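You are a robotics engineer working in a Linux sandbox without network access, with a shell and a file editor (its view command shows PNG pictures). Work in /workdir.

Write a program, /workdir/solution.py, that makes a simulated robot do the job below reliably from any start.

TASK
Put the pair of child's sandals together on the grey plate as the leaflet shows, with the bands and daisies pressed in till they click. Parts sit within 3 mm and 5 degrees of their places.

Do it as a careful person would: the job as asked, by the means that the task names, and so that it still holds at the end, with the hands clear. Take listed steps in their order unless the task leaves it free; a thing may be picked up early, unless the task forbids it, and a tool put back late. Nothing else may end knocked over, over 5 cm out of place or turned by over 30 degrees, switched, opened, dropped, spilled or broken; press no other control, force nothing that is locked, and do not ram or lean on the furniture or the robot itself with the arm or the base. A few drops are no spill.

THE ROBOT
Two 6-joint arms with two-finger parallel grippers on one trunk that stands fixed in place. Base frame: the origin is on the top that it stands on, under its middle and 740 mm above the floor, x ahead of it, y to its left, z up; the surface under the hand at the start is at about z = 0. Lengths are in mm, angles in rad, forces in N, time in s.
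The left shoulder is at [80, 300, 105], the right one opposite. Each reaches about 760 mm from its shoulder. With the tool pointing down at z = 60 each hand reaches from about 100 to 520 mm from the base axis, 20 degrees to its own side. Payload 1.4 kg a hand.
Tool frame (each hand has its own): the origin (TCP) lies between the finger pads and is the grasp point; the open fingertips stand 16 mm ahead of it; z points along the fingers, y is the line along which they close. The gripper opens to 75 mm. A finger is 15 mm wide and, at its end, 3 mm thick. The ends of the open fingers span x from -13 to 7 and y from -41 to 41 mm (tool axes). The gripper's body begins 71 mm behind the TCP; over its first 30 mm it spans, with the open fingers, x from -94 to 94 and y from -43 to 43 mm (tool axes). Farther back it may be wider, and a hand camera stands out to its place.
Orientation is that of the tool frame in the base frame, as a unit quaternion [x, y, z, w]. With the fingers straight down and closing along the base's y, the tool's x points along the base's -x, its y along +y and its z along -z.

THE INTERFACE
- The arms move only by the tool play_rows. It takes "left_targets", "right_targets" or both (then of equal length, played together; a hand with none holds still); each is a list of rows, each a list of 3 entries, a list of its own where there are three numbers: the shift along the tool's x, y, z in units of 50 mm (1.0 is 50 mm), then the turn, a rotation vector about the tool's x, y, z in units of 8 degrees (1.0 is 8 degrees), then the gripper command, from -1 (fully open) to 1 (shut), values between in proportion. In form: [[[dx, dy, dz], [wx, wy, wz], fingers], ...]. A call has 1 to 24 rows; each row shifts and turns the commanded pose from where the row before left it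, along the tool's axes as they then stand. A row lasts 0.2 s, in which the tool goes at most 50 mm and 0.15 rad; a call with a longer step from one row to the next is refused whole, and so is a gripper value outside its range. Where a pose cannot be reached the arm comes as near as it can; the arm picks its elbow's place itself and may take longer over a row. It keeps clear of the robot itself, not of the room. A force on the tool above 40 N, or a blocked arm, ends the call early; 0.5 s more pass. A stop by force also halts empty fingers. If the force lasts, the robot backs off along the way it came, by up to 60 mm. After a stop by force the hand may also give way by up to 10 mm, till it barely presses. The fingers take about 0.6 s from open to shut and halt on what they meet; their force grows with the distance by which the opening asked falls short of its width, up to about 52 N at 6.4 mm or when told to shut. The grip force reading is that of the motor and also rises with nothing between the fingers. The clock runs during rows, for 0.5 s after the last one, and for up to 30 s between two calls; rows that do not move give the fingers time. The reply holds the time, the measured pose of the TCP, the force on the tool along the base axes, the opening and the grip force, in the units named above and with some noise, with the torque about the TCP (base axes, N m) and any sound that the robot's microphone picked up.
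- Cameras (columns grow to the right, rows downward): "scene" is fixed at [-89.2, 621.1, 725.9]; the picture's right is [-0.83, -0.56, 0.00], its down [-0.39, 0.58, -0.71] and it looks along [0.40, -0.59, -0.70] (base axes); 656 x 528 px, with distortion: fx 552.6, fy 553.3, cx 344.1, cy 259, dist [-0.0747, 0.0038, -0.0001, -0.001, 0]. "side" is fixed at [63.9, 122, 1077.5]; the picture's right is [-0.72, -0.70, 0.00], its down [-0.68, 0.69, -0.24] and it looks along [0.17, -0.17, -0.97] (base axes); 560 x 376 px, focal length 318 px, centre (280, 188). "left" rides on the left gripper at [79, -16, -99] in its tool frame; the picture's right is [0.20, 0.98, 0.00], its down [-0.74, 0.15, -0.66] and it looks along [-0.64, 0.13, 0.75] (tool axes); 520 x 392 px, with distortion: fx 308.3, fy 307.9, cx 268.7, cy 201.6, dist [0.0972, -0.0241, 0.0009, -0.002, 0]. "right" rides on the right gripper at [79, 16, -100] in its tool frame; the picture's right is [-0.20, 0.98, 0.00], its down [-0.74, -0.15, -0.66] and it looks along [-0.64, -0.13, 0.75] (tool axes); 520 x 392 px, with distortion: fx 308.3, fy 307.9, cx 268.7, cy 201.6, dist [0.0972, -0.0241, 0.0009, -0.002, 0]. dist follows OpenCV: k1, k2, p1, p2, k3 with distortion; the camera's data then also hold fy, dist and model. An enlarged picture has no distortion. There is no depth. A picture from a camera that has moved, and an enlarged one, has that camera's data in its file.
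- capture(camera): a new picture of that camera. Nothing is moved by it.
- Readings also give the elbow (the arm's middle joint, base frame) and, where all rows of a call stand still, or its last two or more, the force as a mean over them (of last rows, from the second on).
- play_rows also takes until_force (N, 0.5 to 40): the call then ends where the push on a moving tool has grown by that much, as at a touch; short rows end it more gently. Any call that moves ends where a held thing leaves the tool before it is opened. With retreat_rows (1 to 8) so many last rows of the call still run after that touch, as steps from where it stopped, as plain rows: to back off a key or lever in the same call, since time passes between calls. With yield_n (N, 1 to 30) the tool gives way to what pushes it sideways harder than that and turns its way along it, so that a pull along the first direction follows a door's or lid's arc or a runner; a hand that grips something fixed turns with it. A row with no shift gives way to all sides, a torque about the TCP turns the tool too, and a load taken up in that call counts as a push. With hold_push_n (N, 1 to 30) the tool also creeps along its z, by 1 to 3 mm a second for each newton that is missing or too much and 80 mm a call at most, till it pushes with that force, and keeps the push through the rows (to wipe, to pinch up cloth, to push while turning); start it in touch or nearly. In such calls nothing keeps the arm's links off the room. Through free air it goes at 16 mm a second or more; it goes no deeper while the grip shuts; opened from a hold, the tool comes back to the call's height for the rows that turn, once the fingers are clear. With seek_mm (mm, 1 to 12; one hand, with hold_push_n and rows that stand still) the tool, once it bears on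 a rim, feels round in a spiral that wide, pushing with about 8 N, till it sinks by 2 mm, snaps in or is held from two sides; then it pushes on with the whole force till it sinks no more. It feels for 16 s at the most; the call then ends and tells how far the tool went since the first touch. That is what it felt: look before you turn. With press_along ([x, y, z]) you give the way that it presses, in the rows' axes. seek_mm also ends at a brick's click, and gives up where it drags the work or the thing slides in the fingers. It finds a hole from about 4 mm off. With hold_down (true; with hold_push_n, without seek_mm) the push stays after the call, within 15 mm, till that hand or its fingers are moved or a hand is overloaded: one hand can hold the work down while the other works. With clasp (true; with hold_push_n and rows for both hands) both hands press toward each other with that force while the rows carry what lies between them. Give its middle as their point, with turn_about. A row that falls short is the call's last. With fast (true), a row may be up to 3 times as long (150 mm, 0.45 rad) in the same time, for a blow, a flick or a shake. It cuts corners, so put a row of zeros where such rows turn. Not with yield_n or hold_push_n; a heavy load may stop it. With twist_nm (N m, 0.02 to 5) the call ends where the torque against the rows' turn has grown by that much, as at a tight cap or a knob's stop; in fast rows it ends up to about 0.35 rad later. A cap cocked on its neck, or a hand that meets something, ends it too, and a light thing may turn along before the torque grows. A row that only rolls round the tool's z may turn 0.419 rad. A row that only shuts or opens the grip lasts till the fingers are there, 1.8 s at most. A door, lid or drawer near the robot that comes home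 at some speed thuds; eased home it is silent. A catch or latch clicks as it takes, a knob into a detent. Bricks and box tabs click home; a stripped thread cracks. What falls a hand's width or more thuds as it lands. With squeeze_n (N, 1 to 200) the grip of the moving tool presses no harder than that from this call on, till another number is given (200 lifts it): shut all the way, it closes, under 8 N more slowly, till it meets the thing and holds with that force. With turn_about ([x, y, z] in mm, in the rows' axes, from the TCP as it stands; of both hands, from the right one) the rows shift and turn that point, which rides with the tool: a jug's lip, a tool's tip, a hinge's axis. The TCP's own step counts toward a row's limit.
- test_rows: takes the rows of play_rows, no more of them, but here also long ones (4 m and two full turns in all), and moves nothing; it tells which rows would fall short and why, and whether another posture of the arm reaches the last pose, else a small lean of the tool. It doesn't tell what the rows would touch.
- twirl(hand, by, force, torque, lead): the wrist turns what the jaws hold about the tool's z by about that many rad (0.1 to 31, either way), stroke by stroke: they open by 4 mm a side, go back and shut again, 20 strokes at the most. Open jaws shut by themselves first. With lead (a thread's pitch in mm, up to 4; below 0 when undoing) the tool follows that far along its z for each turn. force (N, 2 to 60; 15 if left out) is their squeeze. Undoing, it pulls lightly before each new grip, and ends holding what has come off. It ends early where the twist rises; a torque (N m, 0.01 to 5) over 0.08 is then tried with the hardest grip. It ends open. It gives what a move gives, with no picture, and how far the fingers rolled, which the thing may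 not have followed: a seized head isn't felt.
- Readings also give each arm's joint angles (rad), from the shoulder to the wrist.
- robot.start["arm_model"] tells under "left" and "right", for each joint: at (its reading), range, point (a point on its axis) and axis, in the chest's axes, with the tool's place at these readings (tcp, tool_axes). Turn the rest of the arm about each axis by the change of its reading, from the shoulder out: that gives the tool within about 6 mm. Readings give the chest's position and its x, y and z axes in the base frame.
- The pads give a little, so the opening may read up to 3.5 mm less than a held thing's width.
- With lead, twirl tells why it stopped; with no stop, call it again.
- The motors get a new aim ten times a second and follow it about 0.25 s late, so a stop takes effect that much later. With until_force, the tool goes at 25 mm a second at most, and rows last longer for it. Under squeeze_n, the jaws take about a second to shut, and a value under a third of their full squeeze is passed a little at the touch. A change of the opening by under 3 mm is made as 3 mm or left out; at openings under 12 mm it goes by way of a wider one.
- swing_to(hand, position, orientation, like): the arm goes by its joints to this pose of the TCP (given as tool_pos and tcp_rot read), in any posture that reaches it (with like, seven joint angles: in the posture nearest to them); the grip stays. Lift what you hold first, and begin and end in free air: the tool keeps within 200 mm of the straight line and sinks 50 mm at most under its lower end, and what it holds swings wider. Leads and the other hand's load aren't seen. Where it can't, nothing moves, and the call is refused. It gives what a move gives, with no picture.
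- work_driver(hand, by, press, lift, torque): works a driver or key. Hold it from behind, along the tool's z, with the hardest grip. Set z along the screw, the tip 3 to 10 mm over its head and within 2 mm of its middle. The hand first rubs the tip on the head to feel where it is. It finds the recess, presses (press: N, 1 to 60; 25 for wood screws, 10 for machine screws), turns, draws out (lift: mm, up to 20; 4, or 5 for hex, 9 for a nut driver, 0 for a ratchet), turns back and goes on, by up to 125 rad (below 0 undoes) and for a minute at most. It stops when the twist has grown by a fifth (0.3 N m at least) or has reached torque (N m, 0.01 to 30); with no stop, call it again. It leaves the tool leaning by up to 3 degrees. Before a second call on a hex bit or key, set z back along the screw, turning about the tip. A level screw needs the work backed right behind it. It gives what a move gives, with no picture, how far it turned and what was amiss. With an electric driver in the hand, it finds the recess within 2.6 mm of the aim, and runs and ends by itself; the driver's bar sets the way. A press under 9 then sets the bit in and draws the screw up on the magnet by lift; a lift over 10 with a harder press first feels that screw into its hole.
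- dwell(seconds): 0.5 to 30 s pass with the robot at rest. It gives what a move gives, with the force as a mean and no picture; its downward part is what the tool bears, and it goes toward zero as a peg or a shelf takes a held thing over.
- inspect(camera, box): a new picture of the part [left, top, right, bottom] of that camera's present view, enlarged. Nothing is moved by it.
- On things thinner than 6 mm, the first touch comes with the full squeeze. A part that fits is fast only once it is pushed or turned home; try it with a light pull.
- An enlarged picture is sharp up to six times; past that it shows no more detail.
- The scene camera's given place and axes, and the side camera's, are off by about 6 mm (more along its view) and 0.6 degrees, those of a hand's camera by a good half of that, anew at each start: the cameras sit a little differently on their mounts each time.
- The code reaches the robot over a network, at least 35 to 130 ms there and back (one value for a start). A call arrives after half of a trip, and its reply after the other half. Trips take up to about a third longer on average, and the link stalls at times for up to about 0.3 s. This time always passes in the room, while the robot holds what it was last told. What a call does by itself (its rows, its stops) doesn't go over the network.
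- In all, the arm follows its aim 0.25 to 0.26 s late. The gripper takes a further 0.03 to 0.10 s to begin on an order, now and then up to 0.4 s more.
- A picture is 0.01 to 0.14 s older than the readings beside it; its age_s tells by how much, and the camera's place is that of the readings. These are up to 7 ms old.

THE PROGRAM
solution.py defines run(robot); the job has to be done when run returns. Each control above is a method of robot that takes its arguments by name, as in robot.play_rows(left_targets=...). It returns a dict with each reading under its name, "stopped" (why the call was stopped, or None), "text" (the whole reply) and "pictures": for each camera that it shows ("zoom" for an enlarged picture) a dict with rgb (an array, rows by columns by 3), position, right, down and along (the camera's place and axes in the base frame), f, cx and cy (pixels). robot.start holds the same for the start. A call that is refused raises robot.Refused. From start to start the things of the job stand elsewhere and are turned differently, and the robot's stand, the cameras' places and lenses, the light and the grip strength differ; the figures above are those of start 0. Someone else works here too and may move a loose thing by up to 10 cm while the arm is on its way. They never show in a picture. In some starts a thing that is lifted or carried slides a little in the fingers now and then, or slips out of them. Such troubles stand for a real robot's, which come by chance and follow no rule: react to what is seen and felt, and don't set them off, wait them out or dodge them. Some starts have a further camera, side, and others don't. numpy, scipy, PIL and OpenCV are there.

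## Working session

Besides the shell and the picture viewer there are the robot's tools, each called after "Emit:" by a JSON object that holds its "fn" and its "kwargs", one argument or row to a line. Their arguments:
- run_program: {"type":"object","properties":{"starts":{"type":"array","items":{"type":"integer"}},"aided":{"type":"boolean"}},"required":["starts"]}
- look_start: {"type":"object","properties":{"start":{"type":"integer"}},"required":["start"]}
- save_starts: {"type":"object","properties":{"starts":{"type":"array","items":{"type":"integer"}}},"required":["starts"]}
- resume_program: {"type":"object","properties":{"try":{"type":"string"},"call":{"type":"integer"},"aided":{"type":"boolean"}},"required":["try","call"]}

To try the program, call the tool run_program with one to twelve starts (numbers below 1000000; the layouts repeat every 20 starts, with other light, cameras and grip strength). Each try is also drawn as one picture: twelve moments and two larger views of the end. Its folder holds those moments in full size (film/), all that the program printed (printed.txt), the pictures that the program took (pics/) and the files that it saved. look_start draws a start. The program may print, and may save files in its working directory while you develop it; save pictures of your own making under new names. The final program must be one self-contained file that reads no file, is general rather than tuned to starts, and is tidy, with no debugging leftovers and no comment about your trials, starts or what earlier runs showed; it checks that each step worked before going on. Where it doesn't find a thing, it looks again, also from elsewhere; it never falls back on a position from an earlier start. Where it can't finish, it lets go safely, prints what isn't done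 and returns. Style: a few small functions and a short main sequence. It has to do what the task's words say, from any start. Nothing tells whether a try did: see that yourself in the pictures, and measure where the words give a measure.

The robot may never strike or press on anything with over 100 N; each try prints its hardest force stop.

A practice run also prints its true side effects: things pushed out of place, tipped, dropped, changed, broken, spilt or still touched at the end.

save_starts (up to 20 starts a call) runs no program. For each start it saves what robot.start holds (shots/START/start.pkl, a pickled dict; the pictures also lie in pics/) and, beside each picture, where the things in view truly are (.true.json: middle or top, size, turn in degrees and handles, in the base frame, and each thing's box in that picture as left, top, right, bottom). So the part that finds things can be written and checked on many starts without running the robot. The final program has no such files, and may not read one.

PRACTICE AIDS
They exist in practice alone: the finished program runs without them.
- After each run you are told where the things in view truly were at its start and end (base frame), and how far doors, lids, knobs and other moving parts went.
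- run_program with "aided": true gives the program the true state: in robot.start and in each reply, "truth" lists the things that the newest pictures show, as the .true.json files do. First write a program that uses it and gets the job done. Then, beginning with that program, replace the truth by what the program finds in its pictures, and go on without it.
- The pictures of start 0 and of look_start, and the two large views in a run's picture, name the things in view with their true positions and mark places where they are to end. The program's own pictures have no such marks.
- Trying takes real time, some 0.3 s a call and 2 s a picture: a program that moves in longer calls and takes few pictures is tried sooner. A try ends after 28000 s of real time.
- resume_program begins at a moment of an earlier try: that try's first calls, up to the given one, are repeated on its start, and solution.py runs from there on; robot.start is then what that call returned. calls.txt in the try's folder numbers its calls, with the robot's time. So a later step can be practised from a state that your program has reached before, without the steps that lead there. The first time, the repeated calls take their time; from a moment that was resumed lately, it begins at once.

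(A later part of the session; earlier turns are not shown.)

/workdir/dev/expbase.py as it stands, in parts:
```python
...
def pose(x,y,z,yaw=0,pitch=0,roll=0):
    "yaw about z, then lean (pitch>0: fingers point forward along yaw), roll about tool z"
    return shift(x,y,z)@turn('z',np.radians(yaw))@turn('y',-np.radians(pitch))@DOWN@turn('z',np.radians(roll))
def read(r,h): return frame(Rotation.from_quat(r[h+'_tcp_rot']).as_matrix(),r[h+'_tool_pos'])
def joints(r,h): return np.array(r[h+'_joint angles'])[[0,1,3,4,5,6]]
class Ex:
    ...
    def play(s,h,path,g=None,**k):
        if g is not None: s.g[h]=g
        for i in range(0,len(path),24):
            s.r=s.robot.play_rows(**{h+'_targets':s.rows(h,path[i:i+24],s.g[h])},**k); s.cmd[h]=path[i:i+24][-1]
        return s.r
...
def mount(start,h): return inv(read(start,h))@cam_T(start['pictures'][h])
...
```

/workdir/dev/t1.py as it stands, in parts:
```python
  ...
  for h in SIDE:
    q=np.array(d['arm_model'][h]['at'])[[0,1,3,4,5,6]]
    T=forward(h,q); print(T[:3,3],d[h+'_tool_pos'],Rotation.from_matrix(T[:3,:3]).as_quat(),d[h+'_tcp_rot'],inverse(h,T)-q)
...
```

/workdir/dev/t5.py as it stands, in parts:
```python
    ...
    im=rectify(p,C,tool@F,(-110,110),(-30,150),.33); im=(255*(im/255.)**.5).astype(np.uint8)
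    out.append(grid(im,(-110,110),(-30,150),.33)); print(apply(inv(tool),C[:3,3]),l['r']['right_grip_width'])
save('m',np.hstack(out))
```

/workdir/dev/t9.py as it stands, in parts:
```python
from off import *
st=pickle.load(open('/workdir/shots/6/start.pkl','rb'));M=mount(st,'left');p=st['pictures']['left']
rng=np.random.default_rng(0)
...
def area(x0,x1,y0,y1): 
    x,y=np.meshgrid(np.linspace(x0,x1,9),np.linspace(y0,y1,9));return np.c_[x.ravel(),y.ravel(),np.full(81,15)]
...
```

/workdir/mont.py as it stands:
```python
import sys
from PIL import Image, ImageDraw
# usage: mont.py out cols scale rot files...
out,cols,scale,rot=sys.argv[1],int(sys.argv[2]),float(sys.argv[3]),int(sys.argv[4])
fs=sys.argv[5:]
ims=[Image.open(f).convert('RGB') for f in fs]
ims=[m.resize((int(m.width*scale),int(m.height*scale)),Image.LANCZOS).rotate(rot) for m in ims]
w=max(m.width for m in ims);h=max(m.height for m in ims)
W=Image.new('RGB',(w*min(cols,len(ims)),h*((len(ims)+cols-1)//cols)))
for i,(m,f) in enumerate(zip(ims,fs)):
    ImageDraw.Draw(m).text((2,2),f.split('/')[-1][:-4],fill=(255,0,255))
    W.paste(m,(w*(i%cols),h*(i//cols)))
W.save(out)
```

Emit:
{"fn": "run_program", "kwargs": {
  "starts": [0,3,8,11,13,15,18,19],
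  "aided": true
}}

```text
start 0: the program ran to its end; ended at 75 s after 56 calls; force stops 0; side effects: none; picture: runs/008_start0/film.png
truly, at the start (base frame, mm): sandal assembly plate middle [310.0, -40.0, 8.0], turned -90.0 degrees; left sandal tread middle [277.0, 95.0, 25.0], turned 23.0 degrees; left cork platform middle [301.0, 240.0, 23.0], turned 5.0 degrees; left footbed middle [293.0, 340.0, 19.0], turned 5.0 degrees; right sandal tread middle [285.0, -170.0, 29.0], turned 142.0 degrees; right cork platform middle [303.0, -322.0, 23.0], turned 0.0 degrees; right footbed middle [303.0, -422.0, 19.0], turned 0.0 degrees; instep band middle [553.0, 379.0, 8.0], turned -93.0 degrees; middle band middle [487.0, 151.0, 32.0], turned 5.0 degrees; left toe band middle [585.0, 272.0, 8.0], turned 119.0 degrees; daisy stud middle [434.0, 274.0, 15.0], turned -36.0 degrees; instep band middle [485.0, -379.0, 19.0], turned -74.0 degrees; middle band middle [481.0, -218.0, 32.0], turned 0.0 degrees; right toe band middle [563.0, -312.0, 8.0], turned 92.0 degrees; daisy stud middle [439.0, -245.0, 15.0], turned -131.0 degrees; right sandal parts board middle [345.0, -323.0, 11.0], turned -90.0 degrees
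truly, at the end (base frame, mm): sandal assembly plate middle [310.0, -40.0, 8.0], turned -90.0 degrees; left sandal tread middle [277.0, 95.0, 25.0], turned 23.0 degrees; left cork platform middle [301.0, 240.0, 23.0], turned 5.0 degrees; left footbed middle [293.0, 340.0, 19.0], turned 5.0 degrees; right sandal tread middle [285.0, -170.0, 29.0], turned 142.0 degrees; right cork platform middle [303.0, -322.0, 23.0], turned 0.0 degrees; right footbed middle [303.0, -422.0, 19.0], turned 0.0 degrees; instep band middle [553.0, 379.0, 8.0], turned -93.0 degrees; middle band middle [487.0, 151.0, 32.0], turned 5.0 degrees; left toe band middle [585.0, 272.0, 8.0], turned 119.0 degrees; daisy stud middle [434.0, 274.0, 15.0], turned -36.0 degrees; instep band middle [485.0, -379.0, 19.0], turned -74.0 degrees; middle band middle [481.0, -218.0, 32.0], turned 0.0 degrees; right toe band middle [563.0, -312.0, 8.0], turned 92.0 degrees; daisy stud middle [439.0, -245.0, 15.0], turned -131.0 degrees; right sandal parts board middle [345.0, -323.0, 11.0], turned -90.0 degrees

start 3: the program ran to its end; ended at 75 s after 56 calls; force stops 0; side effects: none; picture: runs/008_start3/film.png
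truly, at the start (base frame, mm): sandal assembly plate middle [311.0, 77.0, 8.0], turned -87.0 degrees; left sandal tread middle [235.0, 227.0, 25.0], turned -17.0 degrees; left cork platform middle [323.0, 357.0, 23.0], turned 0.0 degrees; left footbed middle [323.0, 457.0, 19.0], turned 0.0 degrees; right sandal tread middle [282.0, -75.0, 27.0], turned 18.0 degrees; right cork platform middle [321.0, -207.0, 23.0], turned 0.0 degrees; right footbed middle [321.0, -307.0, 19.0], turned 0.0 degrees; instep band middle [533.0, 436.0, 13.0], turned -152.0 degrees; middle band middle [501.0, 253.0, 32.0], turned 0.0 degrees; left toe band middle [507.0, 352.0, 20.0], turned -77.0 degrees; daisy stud middle [450.0, 308.0, 21.0], turned -90.0 degrees; instep band middle [520.0, -395.0, 8.0], turned 123.0 degrees; middle band middle [499.0, -102.0, 32.0], turned 0.0 degrees; right toe band middle [499.0, -212.0, 31.0], turned 0.0 degrees; daisy stud middle [455.0, -248.0, 15.0], turned 154.0 degrees; left sandal parts board middle [365.0, 358.0, 11.0], turned -90.0 degrees
truly, at the end (base frame, mm): sandal assembly plate middle [311.0, 77.0, 8.0], turned -87.0 degrees; left sandal tread middle [235.0, 227.0, 25.0], turned -17.0 degrees; left cork platform middle [323.0, 357.0, 23.0], turned 0.0 degrees; left footbed middle [323.0, 457.0, 19.0], turned 0.0 degrees; right sandal tread middle [282.0, -75.0, 27.0], turned 18.0 degrees; right cork platform middle [321.0, -207.0, 23.0], turned 0.0 degrees; right footbed middle [321.0, -307.0, 19.0], turned 0.0 degrees; instep band middle [533.0, 436.0, 13.0], turned -152.0 degrees; middle band middle [501.0, 253.0, 32.0], turned 0.0 degrees; left toe band middle [507.0, 352.0, 20.0], turned -77.0 degrees; daisy stud middle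 [450.0, 308.0, 21.0], turned -90.0 degrees; instep band middle [520.0, -395.0, 8.0], turned 123.0 degrees; middle band middle [499.0, -102.0, 32.0], turned 0.0 degrees; right toe band middle [499.0, -212.0, 31.0], turned 0.0 degrees; daisy stud middle [455.0, -248.0, 15.0], turned 154.0 degrees; left sandal parts board middle [365.0, 358.0, 11.0], turned -90.0 degrees

start 8: the program ran to its end; ended at 77 s after 56 calls; force stops 0; side effects: none; picture: runs/008_start8/film.png
truly, at the start (base frame, mm): sandal assembly plate middle [259.0, -20.0, 8.0], turned -90.0 degrees; left sandal tread middle [270.0, 160.0, 29.0], turned 0.0 degrees; left cork platform middle [271.0, 260.0, 23.0], turned 0.0 degrees; left footbed middle [272.0, 360.0, 19.0], turned 0.0 degrees; right sandal tread middle [273.0, -207.0, 29.0], turned 0.0 degrees; right cork platform middle [273.0, -307.0, 23.0], turned 0.0 degrees; right footbed middle [273.0, -407.0, 19.0], turned 0.0 degrees; instep band middle [513.0, 361.0, 8.0], turned -152.0 degrees; middle band middle [412.0, 20.0, 8.0], turned 3.0 degrees; left toe band middle [517.0, 260.0, 8.0], turned 15.0 degrees; daisy stud middle [410.0, 117.0, 15.0], turned 54.0 degrees; instep band middle [459.0, -439.0, 19.0], turned 105.0 degrees; middle band middle [451.0, -203.0, 32.0], turned 0.0 degrees; right toe band middle [451.0, -313.0, 31.0], turned 0.0 degrees; daisy stud middle [411.0, -170.0, 15.0], turned 117.0 degrees; right sandal parts board middle [315.0, -308.0, 11.0], turned -90.0 degrees
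truly, at the end (base frame, mm): sandal assembly plate middle [259.0, -20.0, 8.0], turned -90.0 degrees; left sandal tread middle [270.0, 160.0, 29.0], turned 0.0 degrees; left cork platform middle [271.0, 260.0, 23.0], turned 0.0 degrees; left footbed middle [272.0, 360.0, 19.0], turned 0.0 degrees; right sandal tread middle [273.0, -207.0, 29.0], turned 0.0 degrees; right cork platform middle [273.0, -307.0, 23.0], turned 0.0 degrees; right footbed middle [273.0, -407.0, 19.0], turned 0.0 degrees; instep band middle [513.0, 361.0, 8.0], turned -152.0 degrees; middle band middle [412.0, 20.0, 8.0], turned 3.0 degrees; left toe band middle [517.0, 260.0, 8.0], turned 15.0 degrees; daisy stud middle [410.0, 117.0, 15.0], turned 54.0 degrees; instep band middle [459.0, -439.0, 19.0], turned 105.0 degrees; middle band middle [451.0, -203.0, 32.0], turned 0.0 degrees; right toe band middle [451.0, -313.0, 31.0], turned 0.0 degrees; daisy stud middle [411.0, -170.0, 15.0], turned 117.0 degrees; right sandal parts board middle [315.0, -308.0, 11.0], turned -90.0 degrees

start 11: the program ran to its end; ended at 80 s after 56 calls; force stops 0; side effects: none; picture: runs/008_start11/film.png
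truly, at the start (base frame, mm): sandal assembly plate middle [280.0, 25.0, 8.0], turned -90.0 degrees; left sandal tread middle [238.0, 200.0, 29.0], turned 4.0 degrees; left cork platform middle [273.0, 307.0, 23.0], turned 0.0 degrees; left footbed middle [273.0, 407.0, 19.0], turned 0.0 degrees; right sandal tread middle [286.0, -135.0, 26.0], turned 6.0 degrees; right cork platform middle [262.0, -271.0, 23.0], turned 6.0 degrees; right footbed middle [271.0, -370.0, 19.0], turned 6.0 degrees; instep band middle [469.0, 457.0, 9.0], turned -135.0 degrees; middle band middle [503.0, 278.0, 8.0], turned 41.0 degrees; left toe band middle [451.0, 313.0, 31.0], turned 0.0 degrees; daisy stud middle [399.0, 152.0, 7.0], turned -155.0 degrees; instep band middle [508.0, -333.0, 30.0], turned -98.0 degrees; middle band middle [466.0, -171.0, 22.0], turned 5.0 degrees; right toe band middle [430.0, -310.0, 16.0], turned -179.0 degrees; daisy stud middle [383.0, -209.0, 21.0], turned -84.0 degrees; left sandal parts board middle [315.0, 308.0, 11.0], turned -90.0 degrees
truly, at the end (base frame, mm): sandal assembly plate middle [280.0, 25.0, 8.0], turned -90.0 degrees; left sandal tread middle [238.0, 200.0, 29.0], turned 4.0 degrees; left cork platform middle [273.0, 307.0, 23.0], turned 0.0 degrees; left footbed middle [273.0, 407.0, 19.0], turned 0.0 degrees; right sandal tread middle [286.0, -135.0, 26.0], turned 6.0 degrees; right cork platform middle [262.0, -271.0, 23.0], turned 6.0 degrees; right footbed middle [271.0, -370.0, 19.0], turned 6.0 degrees; instep band middle [469.0, 457.0, 9.0], turned -135.0 degrees; middle band middle [503.0, 278.0, 8.0], turned 41.0 degrees; left toe band middle [451.0, 313.0, 31.0], turned 0.0 degrees; daisy stud middle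 [399.0, 152.0, 7.0], turned -155.0 degrees; instep band middle [508.0, -333.0, 30.0], turned -98.0 degrees; middle band middle [466.0, -171.0, 22.0], turned 5.0 degrees; right toe band middle [430.0, -310.0, 16.0], turned -179.0 degrees; daisy stud middle [383.0, -209.0, 21.0], turned -84.0 degrees; right sandal parts board middle [303.0, -267.0, 11.0], turned -84.0 degrees

start 13: the program ran to its end; ended at 76 s after 56 calls; force stops 0; side effects: none; picture: runs/008_start13/film.png
truly, at the start (base frame, mm): sandal assembly plate middle [269.0, 27.0, 8.0], turned -95.0 degrees; left sandal tread middle [264.0, 206.0, 29.0], turned 0.0 degrees; left cork platform middle [265.0, 306.0, 23.0], turned 0.0 degrees; left footbed middle [265.0, 406.0, 19.0], turned 0.0 degrees; right sandal tread middle [260.0, -164.0, 29.0], turned 0.0 degrees; right cork platform middle [260.0, -264.0, 23.0], turned 0.0 degrees; right footbed middle [259.0, -364.0, 19.0], turned 0.0 degrees; instep band middle [443.0, 415.0, 40.0], turned 0.0 degrees; middle band middle [442.0, 200.0, 32.0], turned 0.0 degrees; left toe band middle [465.0, 310.0, 19.0], turned -9.0 degrees; daisy stud middle [398.0, 300.0, 15.0], turned -11.0 degrees; instep band middle [497.0, -394.0, 8.0], turned -28.0 degrees; middle band middle [438.0, -161.0, 32.0], turned 0.0 degrees; right toe band middle [502.0, -189.0, 8.0], turned 163.0 degrees; daisy stud middle [387.0, -215.0, 21.0], turned -90.0 degrees; left sandal parts board middle [307.0, 306.0, 11.0], turned -90.0 degrees
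truly, at the end (base frame, mm): sandal assembly plate middle [269.0, 27.0, 8.0], turned -95.0 degrees; left sandal tread middle [264.0, 206.0, 29.0], turned 0.0 degrees; left cork platform middle [265.0, 306.0, 23.0], turned 0.0 degrees; left footbed middle [265.0, 406.0, 19.0], turned 0.0 degrees; right sandal tread middle [260.0, -164.0, 29.0], turned 0.0 degrees; right cork platform middle [260.0, -264.0, 23.0], turned 0.0 degrees; right footbed middle [259.0, -364.0, 19.0], turned 0.0 degrees; instep band middle [443.0, 415.0, 40.0], turned 0.0 degrees; middle band middle [442.0, 200.0, 32.0], turned 0.0 degrees; left toe band middle [465.0, 310.0, 19.0], turned -9.0 degrees; daisy stud middle [398.0, 300.0, 15.0], turned -11.0 degrees; instep band middle [497.0, -394.0, 8.0], turned -28.0 degrees; middle band middle [438.0, -161.0, 32.0], turned 0.0 degrees; right toe band middle [502.0, -189.0, 8.0], turned 163.0 degrees; daisy stud middle [387.0, -215.0, 21.0], turned -90.0 degrees; left sandal parts board middle [307.0, 306.0, 11.0], turned -90.0 degrees
[0.27, -0.14, 1.67, 1.24, 0.94, 1.86] None [-6.24 -0.78 -1.46  0.48  0.12  0.4 ]

start 15: the program ran to its end; ended at 74 s after 56 calls; force stops 0; side effects: none; picture: runs/008_start15/film.png
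truly, at the start (base frame, mm): sandal assembly plate middle [312.0, 128.0, 8.0], turned -95.0 degrees; left sandal tread middle [323.0, 307.0, 29.0], turned 0.0 degrees; left cork platform middle [323.0, 407.0, 23.0], turned 0.0 degrees; left footbed middle [323.0, 507.0, 19.0], turned 0.0 degrees; right sandal tread middle [306.0, -66.0, 29.0], turned 2.0 degrees; right cork platform middle [310.0, -166.0, 23.0], turned 2.0 degrees; right footbed middle [314.0, -266.0, 19.0], turned 2.0 degrees; instep band middle [497.0, 557.0, 20.0], turned 102.0 degrees; middle band middle [501.0, 303.0, 32.0], turned 0.0 degrees; left toe band middle [501.0, 413.0, 31.0], turned 0.0 degrees; daisy stud middle [462.0, 364.0, 17.0], turned -68.0 degrees; instep band middle [539.0, -123.0, 8.0], turned -160.0 degrees; middle band middle [483.0, -54.0, 32.0], turned 2.0 degrees; right toe band middle [465.0, -134.0, 16.0], turned -100.0 degrees; daisy stud middle [461.0, -274.0, 15.0], turned 96.0 degrees; duster middle [264.0, 655.0, 19.0], its own corners [[333.0, 700.0, 1.0], [312.0, 626.0, 18.0], [174.0, 604.0, 1.0], [177.0, 686.0, 11.0]], 24% lying open
truly, at the end (base frame, mm): sandal assembly plate middle [312.0, 128.0, 8.0], turned -95.0 degrees; left sandal tread middle [323.0, 307.0, 29.0], turned 0.0 degrees; left cork platform middle [323.0, 407.0, 23.0], turned 0.0 degrees; left footbed middle [323.0, 507.0, 19.0], turned 0.0 degrees; right sandal tread middle [306.0, -66.0, 29.0], turned 2.0 degrees; right cork platform middle [310.0, -166.0, 23.0], turned 2.0 degrees; right footbed middle [314.0, -266.0, 19.0], turned 2.0 degrees; instep band middle [497.0, 557.0, 20.0], turned 102.0 degrees; middle band middle [501.0, 303.0, 32.0], turned 0.0 degrees; left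 toe band middle [501.0, 413.0, 31.0], turned 0.0 degrees; daisy stud middle [462.0, 364.0, 17.0], turned -68.0 degrees; instep band middle [539.0, -123.0, 8.0], turned -160.0 degrees; middle band middle [483.0, -54.0, 32.0], turned 2.0 degrees; right toe band middle [465.0, -134.0, 16.0], turned -100.0 degrees; daisy stud middle [461.0, -274.0, 15.0], turned 96.0 degrees; left sandal parts board middle [365.0, 408.0, 11.0], turned -90.0 degrees

start 18: the program ran to its end; ended at 76 s after 56 calls; force stops 0; side effects: none; picture: runs/008_start18/film.png
truly, at the start (base frame, mm): sandal assembly plate middle [280.0, -75.0, 8.0], turned -90.0 degrees; left sandal tread middle [273.0, 107.0, 29.0], turned 0.0 degrees; left cork platform middle [273.0, 207.0, 23.0], turned 0.0 degrees; left footbed middle [273.0, 307.0, 19.0], turned 0.0 degrees; right sandal tread middle [262.0, -255.0, 29.0], turned 2.0 degrees; right cork platform middle [267.0, -355.0, 23.0], turned 2.0 degrees; right footbed middle [271.0, -455.0, 19.0], turned 2.0 degrees; instep band middle [451.0, 318.0, 40.0], turned 0.0 degrees; middle band middle [437.0, 56.0, 16.0], turned 90.0 degrees; left toe band middle [457.0, -55.0, 8.0], turned -105.0 degrees; daisy stud middle [400.0, 158.0, 21.0], turned -90.0 degrees; instep band middle [459.0, -517.0, 13.0], turned -86.0 degrees; middle band middle [440.0, -243.0, 32.0], turned 2.0 degrees; right toe band middle [445.0, -353.0, 31.0], turned 2.0 degrees; daisy stud middle [391.0, -300.0, 21.0], turned -88.0 degrees; right sandal parts board middle [308.0, -354.0, 11.0], turned -88.0 degrees
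truly, at the end (base frame, mm): sandal assembly plate middle [280.0, -75.0, 8.0], turned -90.0 degrees; left sandal tread middle [273.0, 107.0, 29.0], turned 0.0 degrees; left cork platform middle [273.0, 207.0, 23.0], turned 0.0 degrees; left footbed middle [273.0, 307.0, 19.0], turned 0.0 degrees; right sandal tread middle [262.0, -255.0, 29.0], turned 2.0 degrees; right cork platform middle [267.0, -355.0, 23.0], turned 2.0 degrees; right footbed middle [271.0, -455.0, 19.0], turned 2.0 degrees; instep band middle [451.0, 318.0, 40.0], turned 0.0 degrees; middle band middle [437.0, 56.0, 16.0], turned 90.0 degrees; left toe band middle [457.0, -55.0, 8.0], turned -105.0 degrees; daisy stud middle [400.0, 158.0, 21.0], turned -90.0 degrees; instep band middle [459.0, -517.0, 13.0], turned -86.0 degrees; middle band middle [440.0, -243.0, 32.0], turned 2.0 degrees; right toe band middle [445.0, -353.0, 31.0], turned 2.0 degrees; daisy stud middle [391.0, -300.0, 21.0], turned -88.0 degrees; right sandal parts board middle [308.0, -354.0, 11.0], turned -88.0 degrees

start 19: the program ran to its end; ended at 74 s after 56 calls; force stops 0; side effects: none; picture: runs/008_start19/film.png
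truly, at the start (base frame, mm): sandal assembly plate middle [271.0, 135.0, 8.0], turned -92.0 degrees; left sandal tread middle [273.0, 307.0, 29.0], turned 0.0 degrees; left cork platform middle [273.0, 407.0, 23.0], turned 0.0 degrees; left footbed middle [273.0, 507.0, 19.0], turned 0.0 degrees; right sandal tread middle [273.0, -57.0, 29.0], turned 0.0 degrees; right cork platform middle [273.0, -157.0, 23.0], turned 0.0 degrees; right footbed middle [273.0, -257.0, 19.0], turned 0.0 degrees; instep band middle [446.0, 548.0, 20.0], turned -98.0 degrees; middle band middle [451.0, 303.0, 32.0], turned 0.0 degrees; left toe band middle [499.0, 433.0, 8.0], turned 71.0 degrees; daisy stud middle [400.0, 358.0, 21.0], turned -90.0 degrees; instep band middle [484.0, -336.0, 8.0], turned -64.0 degrees; middle band middle [451.0, -53.0, 32.0], turned 0.0 degrees; right toe band middle [451.0, -163.0, 31.0], turned 0.0 degrees; daisy stud middle [409.0, -52.0, 15.0], turned -123.0 degrees; left sandal parts board middle [315.0, 408.0, 11.0], turned -90.0 degrees
truly, at the end (base frame, mm): sandal assembly plate middle [271.0, 135.0, 8.0], turned -92.0 degrees; left sandal tread middle [273.0, 307.0, 29.0], turned 0.0 degrees; left cork platform middle [273.0, 407.0, 23.0], turned 0.0 degrees; left footbed middle [273.0, 507.0, 19.0], turned 0.0 degrees; right sandal tread middle [273.0, -57.0, 29.0], turned 0.0 degrees; right cork platform middle [273.0, -157.0, 23.0], turned 0.0 degrees; right footbed middle [273.0, -257.0, 19.0], turned 0.0 degrees; instep band middle [446.0, 548.0, 20.0], turned -98.0 degrees; middle band middle [451.0, 303.0, 32.0], turned 0.0 degrees; left toe band middle [499.0, 433.0, 8.0], turned 71.0 degrees; daisy stud middle [400.0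, 358.0, 21.0], turned -90.0 degrees; instep band middle [484.0, -336.0, 8.0], turned -64.0 degrees; middle band middle [451.0, -53.0, 32.0], turned 0.0 degrees; right toe band middle [451.0, -163.0, 31.0], turned 0.0 degrees; daisy stud middle [409.0, -52.0, 15.0], turned -123.0 degrees; left sandal parts board middle [315.0, 408.0, 11.0], turned -90.0 degrees
```

```bash
cd /workdir; ls runs; du -sh runs; df -h . | tail -1
```

```text
002_start1
003_start6
004_start6
005_start6
006_start6
007_start6
008_start0
008_start11
008_start13
008_start15
008_start18
008_start19
008_start3
008_start8
439M	runs
/dev/vda        252G  1.9G   80G   3% /
```

```bash
cd /workdir; L=($(ls runs/008_start8/pics/*_left.png | tail -12)); R=($(ls runs/008_start11/pics/*_right.png | tail -12)); python3 mont.py pics/m.png 6 0.62 180 ${L[@]} ${R[@]}
```

```text
(no output)
```

View /workdir/pics/m.png

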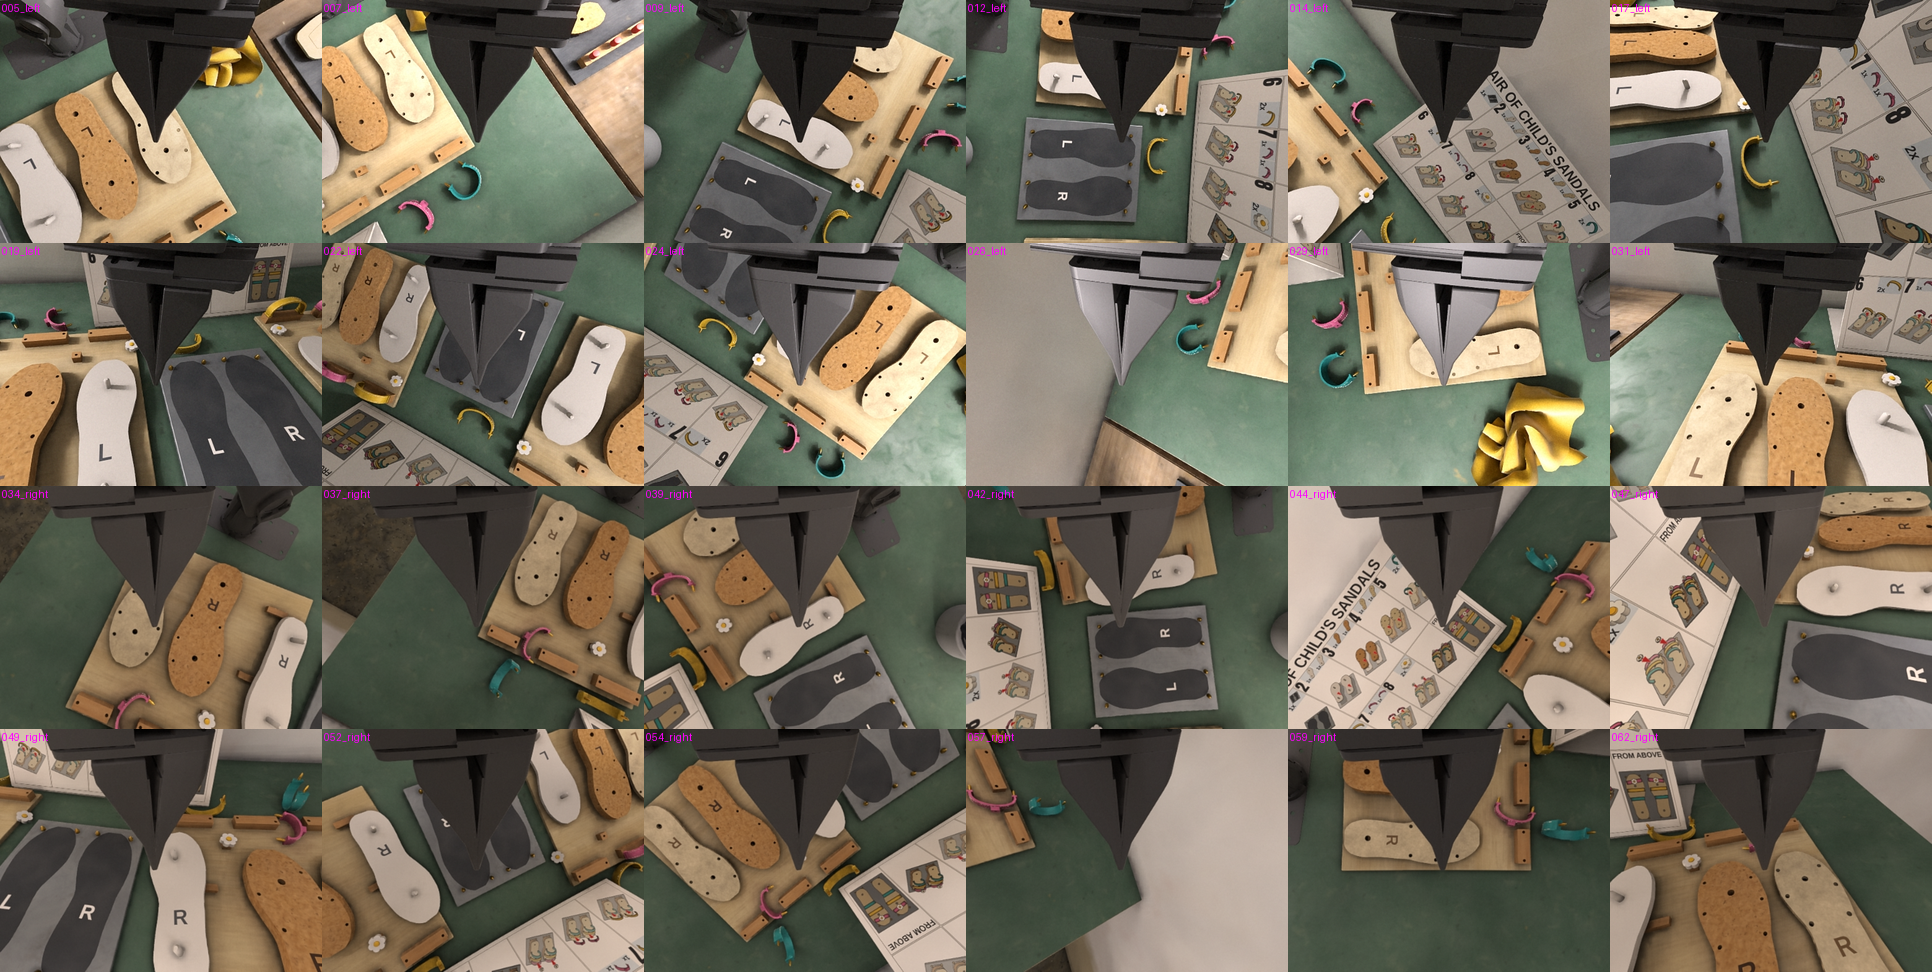

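```bash
mkdir -p /workdir/src && cd /workdir/src; cat > a_kin.py <<'E'
"""Puts the pair of child's sandals together on the plate, in the order of the leaflet."""
import itertools

import cv2
import numpy as np
from scipy.ndimage import gaussian_filter1d
from scipy.spatial import ConvexHull, cKDTree
from scipy.spatial.transform import Rotation

# ---------------------------------------------------------------- poses (4 x 4 matrices, mm and rad)

SIDE = {'left': 1, 'right': -1}
DEGREE = np.pi / 180


def frame(rotation=np.eye(3), position=(0, 0, 0)):
    rotation, position = np.asarray(rotation), np.asarray(position)
    T = np.zeros(np.broadcast_shapes(rotation.shape[:-2], position.shape[:-1]) + (4, 4))
    T[..., :3, :3], T[..., :3, 3], T[..., 3, 3] = rotation, position, 1
    return T


def shift(x=0., y=0., z=0.):
    return frame(position=np.stack(np.broadcast_arrays(x, y, z), -1))


def turn(axis, angle):
    i, j = {'x': (1, 2), 'y': (2, 0), 'z': (0, 1)}[axis]
    T = np.zeros(np.shape(angle) + (4, 4)) + np.eye(4)
    T[..., i, i] = T[..., j, j] = np.cos(angle)
    T[..., j, i] = np.sin(angle)
    T[..., i, j] = -T[..., j, i]
    return T


def inv(T):
    R = np.swapaxes(T[..., :3, :3], -1, -2)
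    return frame(R, -(R @ T[..., :3, 3:])[..., 0])


def nudge(v):
    return frame(Rotation.from_rotvec(np.array(v[3:], float)).as_matrix(), v[:3])


def six(T):
    """The shift and the rotation vector of a pose."""
    return np.r_[T[:3, 3], Rotation.from_matrix(T[:3, :3]).as_rotvec()]


def apply(T, points):
    points = np.asarray(points, float)
    return points @ np.swapaxes(T[..., :3, :3], -1, -2) + (T[..., None, :3, 3] if T.ndim > 2 else T[:3, 3])


def length(v):
    return np.linalg.norm(v, axis=-1)


def unit(v):
    return v / (length(v)[..., None] + 1e-12)


def twists(T):
    """How shifts and turns along a frame's own axes move things in the base frame."""
    R = T[:3, :3]
    return np.block([[R, np.cross(T[:3, 3], R.T).T], [np.zeros((3, 3)), R]])


# ---------------------------------------------------------------- the arms' kinematics

LIMITS = np.array([[-2.583, 3.019], [-1.535, 2.059], [0.40, 3.054], [-1.535, 1.535], [0.035, 3.106], [-2.059, 2.059]])
UPPER_ARM, FOREARM, WRIST = 264.05, (245., 60.), 74.
FLANGE = shift(166.3, 0, -44) @ turn('y', np.pi / 2)
MASSES = ((1, (0, 0, 132), 1.), (2, (122, 0, 50), .8), (3, (50, 0, 0), .4), (4, (0, 0, 0), .35), (5, (70, 0, -10), .6))


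def links(side, q):
    """The frames of the six joints and of the tool."""
    s, q = SIDE[side], np.moveaxis(q, -1, 0)
    steps = [shift(60, 300 * s, 105) @ turn('z', -s * q[0]), shift(20) @ turn('y', q[1]),
             shift(z=UPPER_ARM) @ turn('y', q[2] - np.pi / 2), shift(FOREARM[0], 0, FOREARM[1]) @ turn('y', q[3]),
             shift(WRIST) @ turn('z', s * (q[4] - np.pi / 2)), turn('x', -s * q[5]), FLANGE]
    return list(itertools.accumulate(steps, np.matmul))


def inverse(side, T):
    """The joint angles for tool poses; not a number where a pose is too far away."""
    s, F = SIDE[side], T @ inv(FLANGE)
    x, y, z = np.moveaxis(F[..., :3, 3] - (60, 300 * s, 105), -1, 0)
    azimuth = np.arctan2(y, x)
    R = turn('z', -azimuth) @ F
    pitch, yaw = np.arctan2(-R[..., 2, 0], R[..., 0, 0]), np.arcsin(np.clip(R[..., 1, 0], -1, 1))
    pitch = np.where(pitch < -np.pi / 2, pitch + 2 * np.pi, pitch)
    roll = np.arctan2(-R[..., 1, 2], R[..., 1, 1])
    out, up, fore = np.hypot(x, y) - 20 - WRIST * np.cos(pitch), z + WRIST * np.sin(pitch), np.hypot(*FOREARM)
    c = (out ** 2 + up ** 2 - UPPER_ARM ** 2 - fore ** 2) / (2 * UPPER_ARM * fore)
    bend = np.arccos(np.where(abs(c) <= 1, c, np.nan))
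    shoulder = np.arctan2(out, up) - np.arctan2(fore * np.sin(bend), UPPER_ARM + fore * c)
    elbow = bend + np.arctan2(FOREARM[1], FOREARM[0])
    return np.stack([-s * azimuth, shoulder, elbow, pitch - shoulder - elbow + np.pi / 2,
                     s * yaw + np.pi / 2, -s * roll], -1)


def slack(q):
    """How far the nearest joint is from its end."""
    return np.nan_to_num(np.minimum(q - LIMITS[:, 0], LIMITS[:, 1] - q).min(-1), nan=-1.)


def joint_twists(side, q):
    s = SIDE[side]
    axes = zip(links(side, q), (2, 1, 1, 1, 2, 0), (-s, 1, 1, 1, s, -s))
    return np.array([sign * np.r_[np.cross(T[:3, 3], T[:3, i]), T[:3, i]] for T, i, sign in axes]).T


def weight_torques(side, q):
    frames, J = links(side, q), joint_twists(side, q)
    torques = np.zeros(6)
    for k, centre, mass in MASSES:
        rise = J[2] + np.cross(J[3:].T, apply(frames[k], centre))[:, 2]
        torques[:k + 1] -= 0.00981 * mass * rise[:k + 1]
    return torques

E
cat > b_shapes.py <<'E'

# ---------------------------------------------------------------- the shapes of the things

OUTLINE = np.array([
    (105, 6.8), (100.3, 15.2), (95.9, 19.8), (87.8, 26.2), (78.6, 31.3), (70.6, 34.7), (61.4, 37.1), (50.4, 38.9),
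    (35.6, 40.3), (27, 39.9), (14.1, 38.3), (4.1, 36.5), (-7.8, 33.6), (-15.8, 32.6), (-25.7, 32.2), (-43.7, 30.5),
    (-51.7, 30), (-65.6, 29.9), (-76.6, 30.1), (-82.6, 29.2), (-93.6, 25.4), (-99.1, 21.5), (-101.9, 17.8),
    (-105, 10.9), (-105, -7.9), (-101.5, -15.2), (-95.8, -21.1), (-88.7, -24.4), (-77.6, -27.2), (-67.6, -27.3),
    (-58.6, -26.9), (-27.7, -23.9), (-16.7, -23.5), (-8.8, -24.9), (9, -31.6), (23, -36.4), (33.9, -39.4),
    (42.1, -40.2), (54.2, -40.3), (62.2, -39.9), (70.3, -38.7), (77.4, -36.5), (88.5, -31.7), (95.2, -26.9),
    (101.3, -21), (105, -13.6)])
HOLES = np.array([(-71.1, 1.55), (52.5, -.85), (-6.1, 27.5), (-6.1, -19), (33.7, 33.85), (33.7, -32.75),
                  (68.6, 27.5), (76.2, -31.8)])
THICKNESS = {'tread': 7., 'cork': 14., 'footbed': 5.}
PLATE_TOP, BOARD_TOP, RAIL_TOP = 8., 8., 16.
ARCHES = {'instep': (2, 28.5, 18., 28.5), 'middle': (4, 34., 7.4, 23.6), 'toe': (6, 30.5, 6., 18.)}
BAND_WIDTH, BAND_WALL, PEG_LENGTH = 16., 3., 12.
SOCKET_TOP = 30.
DAISY_THICKNESS, DAISY_PEG = 7., 5.5


def circle(radius, n=16, start=0.):
    angles = start + np.arange(n) * 2 * np.pi / n
    return radius * np.c_[np.cos(angles), np.sin(angles)]


def rectangle(x0, x1, y0, y1):
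    return np.array([(x1, y1), (x0, y1), (x0, y0), (x1, y0)], float)


def at_height(outline, z):
    return np.c_[outline, np.full(len(outline), z)]


def prism(outline, bottom, top):
    return np.array([at_height(outline, bottom), at_height(outline, top)])


def spindle(centre, profile):
    return np.array([at_height(circle(radius, 12) + centre, z) for radius, z in profile])


def along(start, end, spacing):
    n = int(np.ceil(length(end - start) / spacing))
    return start + (np.arange(n)[:, None] + .5) / n * (end - start)


def fill(polygon, spacing):
    """Points that cover a flat polygon and its border."""
    border = np.vstack([polygon] + [along(a, b, spacing) for a, b in zip(polygon, np.roll(polygon, -1, 0))])
    axes = np.linalg.svd(polygon - polygon.mean(0))[2][:2]
    flat = ((polygon - polygon[0]) @ axes.T).astype(np.float32)
    grid = itertools.product(*[np.arange(a + spacing / 2, b, spacing) for a, b in zip(flat.min(0), flat.max(0))])
    inner = [p for p in grid if cv2.pointPolygonTest(flat, p, False) > 0]
    return np.vstack([border, polygon[0] + np.reshape(inner, (-1, 2)) @ axes])


def thin_out(points, spacing):
    return points[np.unique(np.round(points / spacing), axis=0, return_index=True)[1]]


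def painted_rim(outline, z, spacing):
    """Edge points (place, direction, outward, normals of two faces) of a figure on a level face."""
    points, up = at_height(outline, z), np.array([0, 0, 1.])
    sense = np.sign(cv2.contourArea(outline.astype(np.float32), oriented=True))
    return np.array([(p, unit(b - a), sense * np.cross(unit(b - a), up), up, up * 0)
                     for a, b in zip(points, np.roll(points, -1, 0)) for p in along(a, b, spacing)])


class Shape:
    """A solid made of stacks of rings, with the edges and holes that a camera can find on it."""

    def __init__(self, pieces, spacing, rims=(), outlined=None, holes=()):
        self.faces = []
        for rings in pieces:
            faces = [rings[0][::-1], rings[-1]]
            faces += [np.array([a[i - 1], a[i], b[i], b[i - 1]]) for a, b in zip(rings, rings[1:]) for i in range(len(a))]
            volume = sum(face[0] @ np.cross(face, np.roll(face, -1, 0)).sum(0) for face in faces)
            self.faces += [face if volume > 0 else face[::-1] for face in faces]
        self.normals = unit(np.array([np.cross(face, np.roll(face, -1, 0)).sum(0) for face in self.faces]))
        self.corners = np.vstack(self.faces)
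        self.ends = np.cumsum([len(face) for face in self.faces])
        self.cloud = thin_out(np.vstack([fill(face, spacing) for face in self.faces]), spacing * .7)
        self.centre = (self.corners.min(0) + self.corners.max(0)) / 2
        self.radius = length(self.corners - self.centre).max()
        self.rims = list(rims) + ([(outlined, self.edge_points(spacing))] if outlined else [])
        self.holes = np.reshape(holes, (-1, 4))

    def edge_points(self, spacing):
        seen, points = {}, []
        for face, normal in zip(self.faces, self.normals):
            for a, b in zip(face, np.roll(face, -1, 0)):
                other = seen.get((tuple(b), tuple(a)))
                seen[tuple(a), tuple(b)] = normal
                if other is not None and other @ normal < .9999:
                    points += [(p, unit(b - a), unit(normal + other), normal, other) for p in along(a, b, spacing)]
        return np.array(points)


def sole_shape(kind, side):
    outline, holes, top = OUTLINE * (1, SIDE[side]), HOLES * (1, SIDE[side]), THICKNESS[kind]
    slab = prism(outline, 0, top)
    if kind == 'tread':
        posts = [spindle(hole, [(4, top), (4, 22), (2, 25)]) for hole in holes[:2]]
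        return Shape([slab] + posts, 4, [('white', painted_rim(outline, top, 4))])
    radii = [4.15] * 2 + [2. if kind == 'cork' else 2.7] * 6
    rims = [('bright', painted_rim(outline, top, 4))] if kind == 'footbed' else []
    return Shape([slab], 4, rims, holes=np.c_[at_height(holes, top), radii])


def peg_places(kind, side):
    """The two pegs of a band in the frame of the sole."""
    first = ARCHES[kind][0]
    return HOLES[first:first + 2] * (1, SIDE[side])


def arch(kind, side, n=25):
    """The middle line of a band's arch and the outward normals along it."""
    _, across, middle, rise = ARCHES[kind]
    peg = np.diff(peg_places(kind, side), axis=0)[0] / 2
    angles = np.linspace(-1, 1, n) * np.arccos((2 - middle) / rise)
    y, z = across * np.sin(angles), middle + rise * np.cos(angles)
    normals = unit(np.c_[0 * y, np.sin(angles) / across, np.cos(angles) / rise])
    return np.c_[y * peg[0] / peg[1], y, z], normals


def band_shape(kind, side):
    line, normals = arch(kind, side)
    section = rectangle(-1, 1, -1, 1) * (BAND_WIDTH / 2, BAND_WALL / 2)
    pieces = [np.array([[p + (u, 0, 0) + v * normal for u, v in section] for p, normal in zip(line, normals)])]
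    pegs = peg_places(kind, side)
    for peg in pegs - pegs.mean(0):
        pieces.append(prism(rectangle(-8, 8, -3.7, 3.7) + peg, 0, 2.5))
        pieces.append(spindle(peg, [(.6, -PEG_LENGTH), (2, -PEG_LENGTH + 3.5), (2, 0)]))
    if kind == 'toe':
        pieces.append(prism(rectangle(-6, 6, -6, 6), line[:, 2].max(), SOCKET_TOP))
    shape = Shape(pieces[:1] + pieces[1::2], 2, outlined=kind)
    whole = Shape(pieces, 2)
    whole.rims, whole.leather = shape.rims, shape
    return whole


def daisy_shape():
    petal = circle(4.5, 16)[[12, 13, 14, 15, 0, 1, 2, 3]] + (7.5, 0)
    outline = np.vstack([apply(turn('z', k * np.pi / 3), at_height(petal, 0))[:, :2] for k in range(6)])
    flower = prism(outline, 0, DAISY_THICKNESS)
    rims = [('white', painted_rim(outline, DAISY_THICKNESS, 2))]
    return Shape([flower, spindle((0, 0), [(.6, -DAISY_PEG), (2, -3), (2, 0)])], 2, rims, outlined='white')


def plate_shape():
    prints = np.vstack([painted_rim((OUTLINE + (0, 50)) * (1, s), 0, 4) for s in (1, -1)])
    border = rectangle(-118, 118, -100, 100)
    return Shape([prism(border, -PLATE_TOP, 0)], 6, [('dark', prints)])

E
cat > c_vision.py <<'E'

# ---------------------------------------------------------------- estimates

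class Offsets:
    """Six estimated numbers that are expected to be near a given value."""

    def __init__(self, spread, expected=0.):
        self.spread, self.expected = np.ones(6) * spread, np.ones(6) * expected
        self.value = self.expected.copy()

    def error(self):
        return self.value - self.expected

    def step(self, change):
        self.value = self.value + change


class Pose:
    """An estimated pose that is expected to stay near where it was set."""

    def __init__(self, T, spread):
        self.T, self.expected, self.spread = T, T, np.array(spread, float)

    def error(self):
        return six(inv(self.expected) @ self.T)

    def step(self, change):
        self.T = self.T @ nudge(change)


def spread(mm, degrees):
    return np.r_[np.ones(3) * mm, np.ones(3) * degrees * DEGREE]


FREE, LEVEL = spread(50, 40), spread((50, 50, .2), (.1, .1, 40))
PLAY = (.002, .001, .001, .002, .003, .003)


class Arm:
    """What the pictures have shown of how an arm truly stands for its readings."""

    def __init__(self, side, mount):
        self.side, self.given_mount = side, mount
        self.offsets = Offsets((.03, .02, .02, .04, .04, .04))
        self.sag = Offsets((1e-6, .002, .002, .01, .015, 1e-6), (0, .002, .003, .015, .02, 0))
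        self.mount = Pose(mount, spread(3, .5))

    def unknowns(self):
        return [self.offsets, self.sag, self.mount]

    def bend(self, q):
        return self.offsets.value + self.sag.value * weight_torques(self.side, q)


class Posture:
    """An arm at one moment."""

    def __init__(self, arm, q, opening):
        self.arm, self.q, self.opening = arm, q, opening
        self.play, self.load = Offsets(PLAY), weight_torques(arm.side, q)
        self.joints = joint_twists(arm.side, q)

    def angles(self):
        return self.q + self.arm.offsets.value + self.arm.sag.value * self.load + self.play.value

    def tool(self):
        return links(self.arm.side, self.angles())[-1]

    def effects(self):
        return [(self.play, self.joints), (self.arm.offsets, self.joints), (self.arm.sag, self.joints * self.load)]


class Body:
    """A thing and its pose: in the base frame, or in the frame of the tool that holds it."""

    def __init__(self, kind, side, shape, T, sure=FREE):
        self.kind, self.side, self.shape, self.holder = kind, side, shape, None
        self.pose = Pose(T, sure)

    def where(self, postures=None):
        return postures[self.holder].tool() @ self.pose.T if self.holder else self.pose.T

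    def effects(self, postures):
        carried = postures[self.holder].effects() if self.holder else []
        return [(self.pose, twists(self.where(postures)))] + carried


# ---------------------------------------------------------------- pictures

def camera_pose(picture):
    axes = np.c_[picture['right'], picture['down'], picture['along']]
    return frame(Rotation.from_matrix(axes).as_matrix(), picture['position'])


def sample(image, uv):
    uv = uv.astype(np.float32)
    flat = uv.reshape(-1, uv.shape[-2], 2)
    values = cv2.remap(image, flat[..., 0], flat[..., 1], cv2.INTER_LINEAR, borderMode=cv2.BORDER_CONSTANT)
    return values.reshape(uv.shape[:-1] + image.shape[2:])


def grow(mask, pixels):
    size = 2 * int(np.ceil(pixels)) + 1
    return cv2.dilate(mask, cv2.getStructuringElement(cv2.MORPH_ELLIPSE, (size, size)))


def gripper_pieces(opening):
    """The corners of the convex pieces of a gripper, in its tool frame; the first four are the fingers."""
    def section(z, back, thickness, s):
        return [(x, s * (opening / 2 + y), z) for x in (back, 7 - .04 * (z - 16)) for y in (0, thickness)]

    def box(*ranges):
        return list(itertools.product(*ranges))

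    profile = [(16, -7, 2.2), (-15, -33, 12), (-56, -72, 26)]
    pieces = [section(*a, s) + section(*b, s) for s in (1, -1) for a, b in zip(profile, profile[1:])]
    half = max(opening / 2 + 28, 52)
    pieces += [box((-100, -45), (-half, half), (-40, -60)), box((-100, 12), (-half, half), (-55, -88)),
               box((-98, -8), (-36, 36), (-85, -200))]
    return [np.array(piece, float) for piece in pieces]


def ramp(value, low, high):
    return np.clip((value - low) / (high - low), 0, 1)


def colour_map(rgb, name):
    """A picture in which things of the named colour stand out."""
    r, g, b = np.moveaxis(np.log(rgb + 10), -1, 0)
    maps = {'white': lambda: 2 * b, 'bright': lambda: r + g, 'dark': lambda: -r - g,
            'instep': lambda: ramp(b - r, .3, .7) * ramp(b - g, -.25, -.1),
            'middle': lambda: ramp(g - b, .5, .9) * ramp(r - g, -.1, 0) * ramp(g - r, -.42, -.3),
            'toe': lambda: ramp(r - g, .15, .4) * ramp(b - g, -.05, .15)}
    return maps[name]().astype(np.float32)


class View:
    """A picture of a hand's camera, freed of distortion, with the postures of the arms at that time."""

    def __init__(self, picture, side, postures, balance=1.):
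        self.side, self.postures, self.arm = side, postures, postures[side].arm
        self.focal = np.array([picture['f'], picture.get('fy', picture['f'])])
        self.centre = np.array([picture['cx'], picture['cy']]) - .5
        self.rgb = picture['rgb'].astype(np.float32) * np.float32(balance)
        self.size = self.rgb.shape[1::-1]
        self.blind = np.zeros(self.rgb.shape[:2], np.uint8)
        if 'dist' in picture:
            K = np.c_[np.r_[np.diag(self.focal), [[0, 0]]], np.r_[self.centre, 1]]
            maps = cv2.initUndistortRectifyMap(K, np.array(picture['dist'], float), None, K, self.size, cv2.CV_32FC1)
            self.rgb = cv2.remap(self.rgb, *maps, cv2.INTER_CUBIC, borderMode=cv2.BORDER_REPLICATE).clip(0)
            self.blind = cv2.remap(self.blind, *maps, cv2.INTER_NEAREST, borderValue=1)
        self.blind[[0, -1]] = self.blind[:, [0, -1]] = 1
        self.maps = {}

    def camera(self):
        return self.postures[self.side].tool() @ self.arm.mount.T

    def effects(self):
        return self.postures[self.side].effects() + [(self.arm.mount, twists(self.camera()))]

    def relative(self, body):
        return inv(self.camera()) @ body.where(self.postures)

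    def pixels(self, points):
        """The pixels of points given in the camera's frame."""
        return points[..., :2] / np.maximum(points[..., 2:], 10) * self.focal + self.centre

    def project(self, points):
        return self.pixels(apply(inv(self.camera()), points))

    def rays(self, uv):
        local = np.concatenate([(uv - self.centre) / self.focal, np.ones(uv.shape[:-1] + (1,))], -1)
        return unit(local) @ self.camera()[:3, :3].T

    def on_level(self, uv, z):
        eye, rays = self.camera()[:3, 3], self.rays(uv)
        return eye + rays * ((z - eye[2]) / np.minimum(rays[..., 2], -1e-3))[..., None]

    def map(self, name):
        if name not in self.maps:
            self.maps[name] = colour_map(cv2.GaussianBlur(self.rgb, (0, 0), .7), name)
        return self.maps[name]

    def draw(self, shape, T, mask=None):
        """The mask of a shape whose pose in the camera's frame is T."""
        mask = np.zeros_like(self.blind) if mask is None else mask
        points = apply(T, shape.corners)
        corners = np.round(self.pixels(points) * 16).astype(np.int32)
        facing = ((shape.normals @ T[:3, :3].T) * points[shape.ends - 1]).sum(1) < 0
        for i in np.flatnonzero(facing):
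            cv2.fillPoly(mask, [corners[shape.ends[i] - len(shape.faces[i]):shape.ends[i]]], 1, shift=4)
        return mask

    def grippers(self):
        mask = np.zeros_like(self.blind)
        for posture in self.postures.values():
            T = inv(self.camera()) @ posture.tool()
            for piece in gripper_pieces(posture.opening):
                points = apply(T, piece)
                if points[:, 2].max() > 20 and (posture.arm is self.arm or points[:, 2].min() > 20):
                    cv2.fillConvexPoly(mask, cv2.convexHull(np.round(self.pixels(points)).astype(np.int32)), 1)
        return mask

    def clear(self, covers=(), margin=1.5):
        """The pixels that neither a gripper nor one of the covering bodies hides."""
        mask = self.grippers()
        for body in covers:
            if self.sees(body):
                self.draw(body.shape, self.relative(body), mask)
        return 1 - (grow(mask, margin * self.focal[0] / 140) | grow(self.blind, 3))

    def sees(self, body):
        centre = apply(self.relative(body), body.shape.centre)
        reach = 1.5 * body.shape.radius * self.focal[0] / max(centre[2], 10)
        return centre[2] > 20 and (abs(self.pixels(centre) - np.divide(self.size, 2)) < np.divide(self.size, 2) + reach).all()


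# ---------------------------------------------------------------- measuring and fitting

class Sighting:
    """Points of a body, each with a line in a picture on which it was seen to lie."""

    def __init__(self, view, body, found, expected):
        self.view, self.body, self.expected = view, body, expected
        self.points, self.uv, self.normals, self.weights = [np.concatenate(part) for part in zip(*found)]

    def misses(self):
        uv = self.view.pixels(apply(self.view.relative(self.body), self.points))
        return ((uv - self.uv) * self.normals).sum(1)

    def agreement(self, pixels=1.):
        return self.weights[abs(self.misses()) < pixels].sum()

    def equations(self, tolerance):
        C = self.view.camera()
        world = apply(self.body.where(self.view.postures), self.points)
        local = apply(inv(C), world)
        misses = ((self.view.pixels(local) - self.uv) * self.normals).sum(1)
        slope = self.normals * self.view.focal / local[:, 2:]
        slope = np.c_[slope, -(slope * local[:, :2]).sum(1) / local[:, 2]] @ C[:3, :3].T
        J = np.c_[slope, np.cross(world, slope)]
        weights = self.weights / (1 + (misses / tolerance) ** 2) ** 2 / max(tolerance, .7) ** 2
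        return J.T @ (J * weights[:, None]), J.T @ (misses * weights)


NOTHING = (np.zeros((0, 3)), np.zeros((0, 2)), np.zeros((0, 2)), np.zeros(0))


def find_rim(view, shape, T, colour, rim, clear, reach):
    """Looks across each visible edge for the step out of the body's colour."""
    points = apply(T, rim[:, 0])
    tangent, outward, first, second = np.moveaxis(rim[:, 1:] @ T[:3, :3].T, 1, 0)
    front = [(normal * points).sum(1) < 0 for normal in (first, second)]
    uv = view.pixels(points)
    normals = unit(view.pixels(points + .1 * tangent) - uv)[:, ::-1] * (1, -1)
    normals *= np.sign((normals * (view.pixels(points + .1 * outward) - uv)).sum(1))[:, None]
    keep = (front[0] != front[1]) & (points[:, 2] > 20) & (sample(clear, uv) > 0)
    if rim[:, 4].any():
        keep &= sample(view.draw(getattr(shape, 'leather', shape), T), uv + 2 * normals) == 0
    if not keep.any():
        return NOTHING, 0
    uv, normals = uv[keep], normals[keep]
    steps = np.arange(-reach - 3, reach + 3.1, .5)
    lines = uv[:, None] + steps[:, None] * normals[:, None]
    level = sample(view.map(colour), lines)
    change = length(gaussian_filter1d(sample(view.rgb, lines), 1.5, axis=1, order=1))
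    score = np.clip(np.roll(level, 4, 1) - np.roll(level, -4, 1), 0, .7) * (sample(clear, lines) > 0)
    score *= (change >= np.roll(change, 1, 1)) & (change >= np.roll(change, -1, 1)) & (abs(steps) <= reach)
    best = (score * change ** .5 / (1 + (steps / reach) ** 2)).argmax(1)
    i = np.arange(len(uv))
    before, peak, after = [change[i, (best + k) % len(steps)] for k in (-1, 0, 1)]
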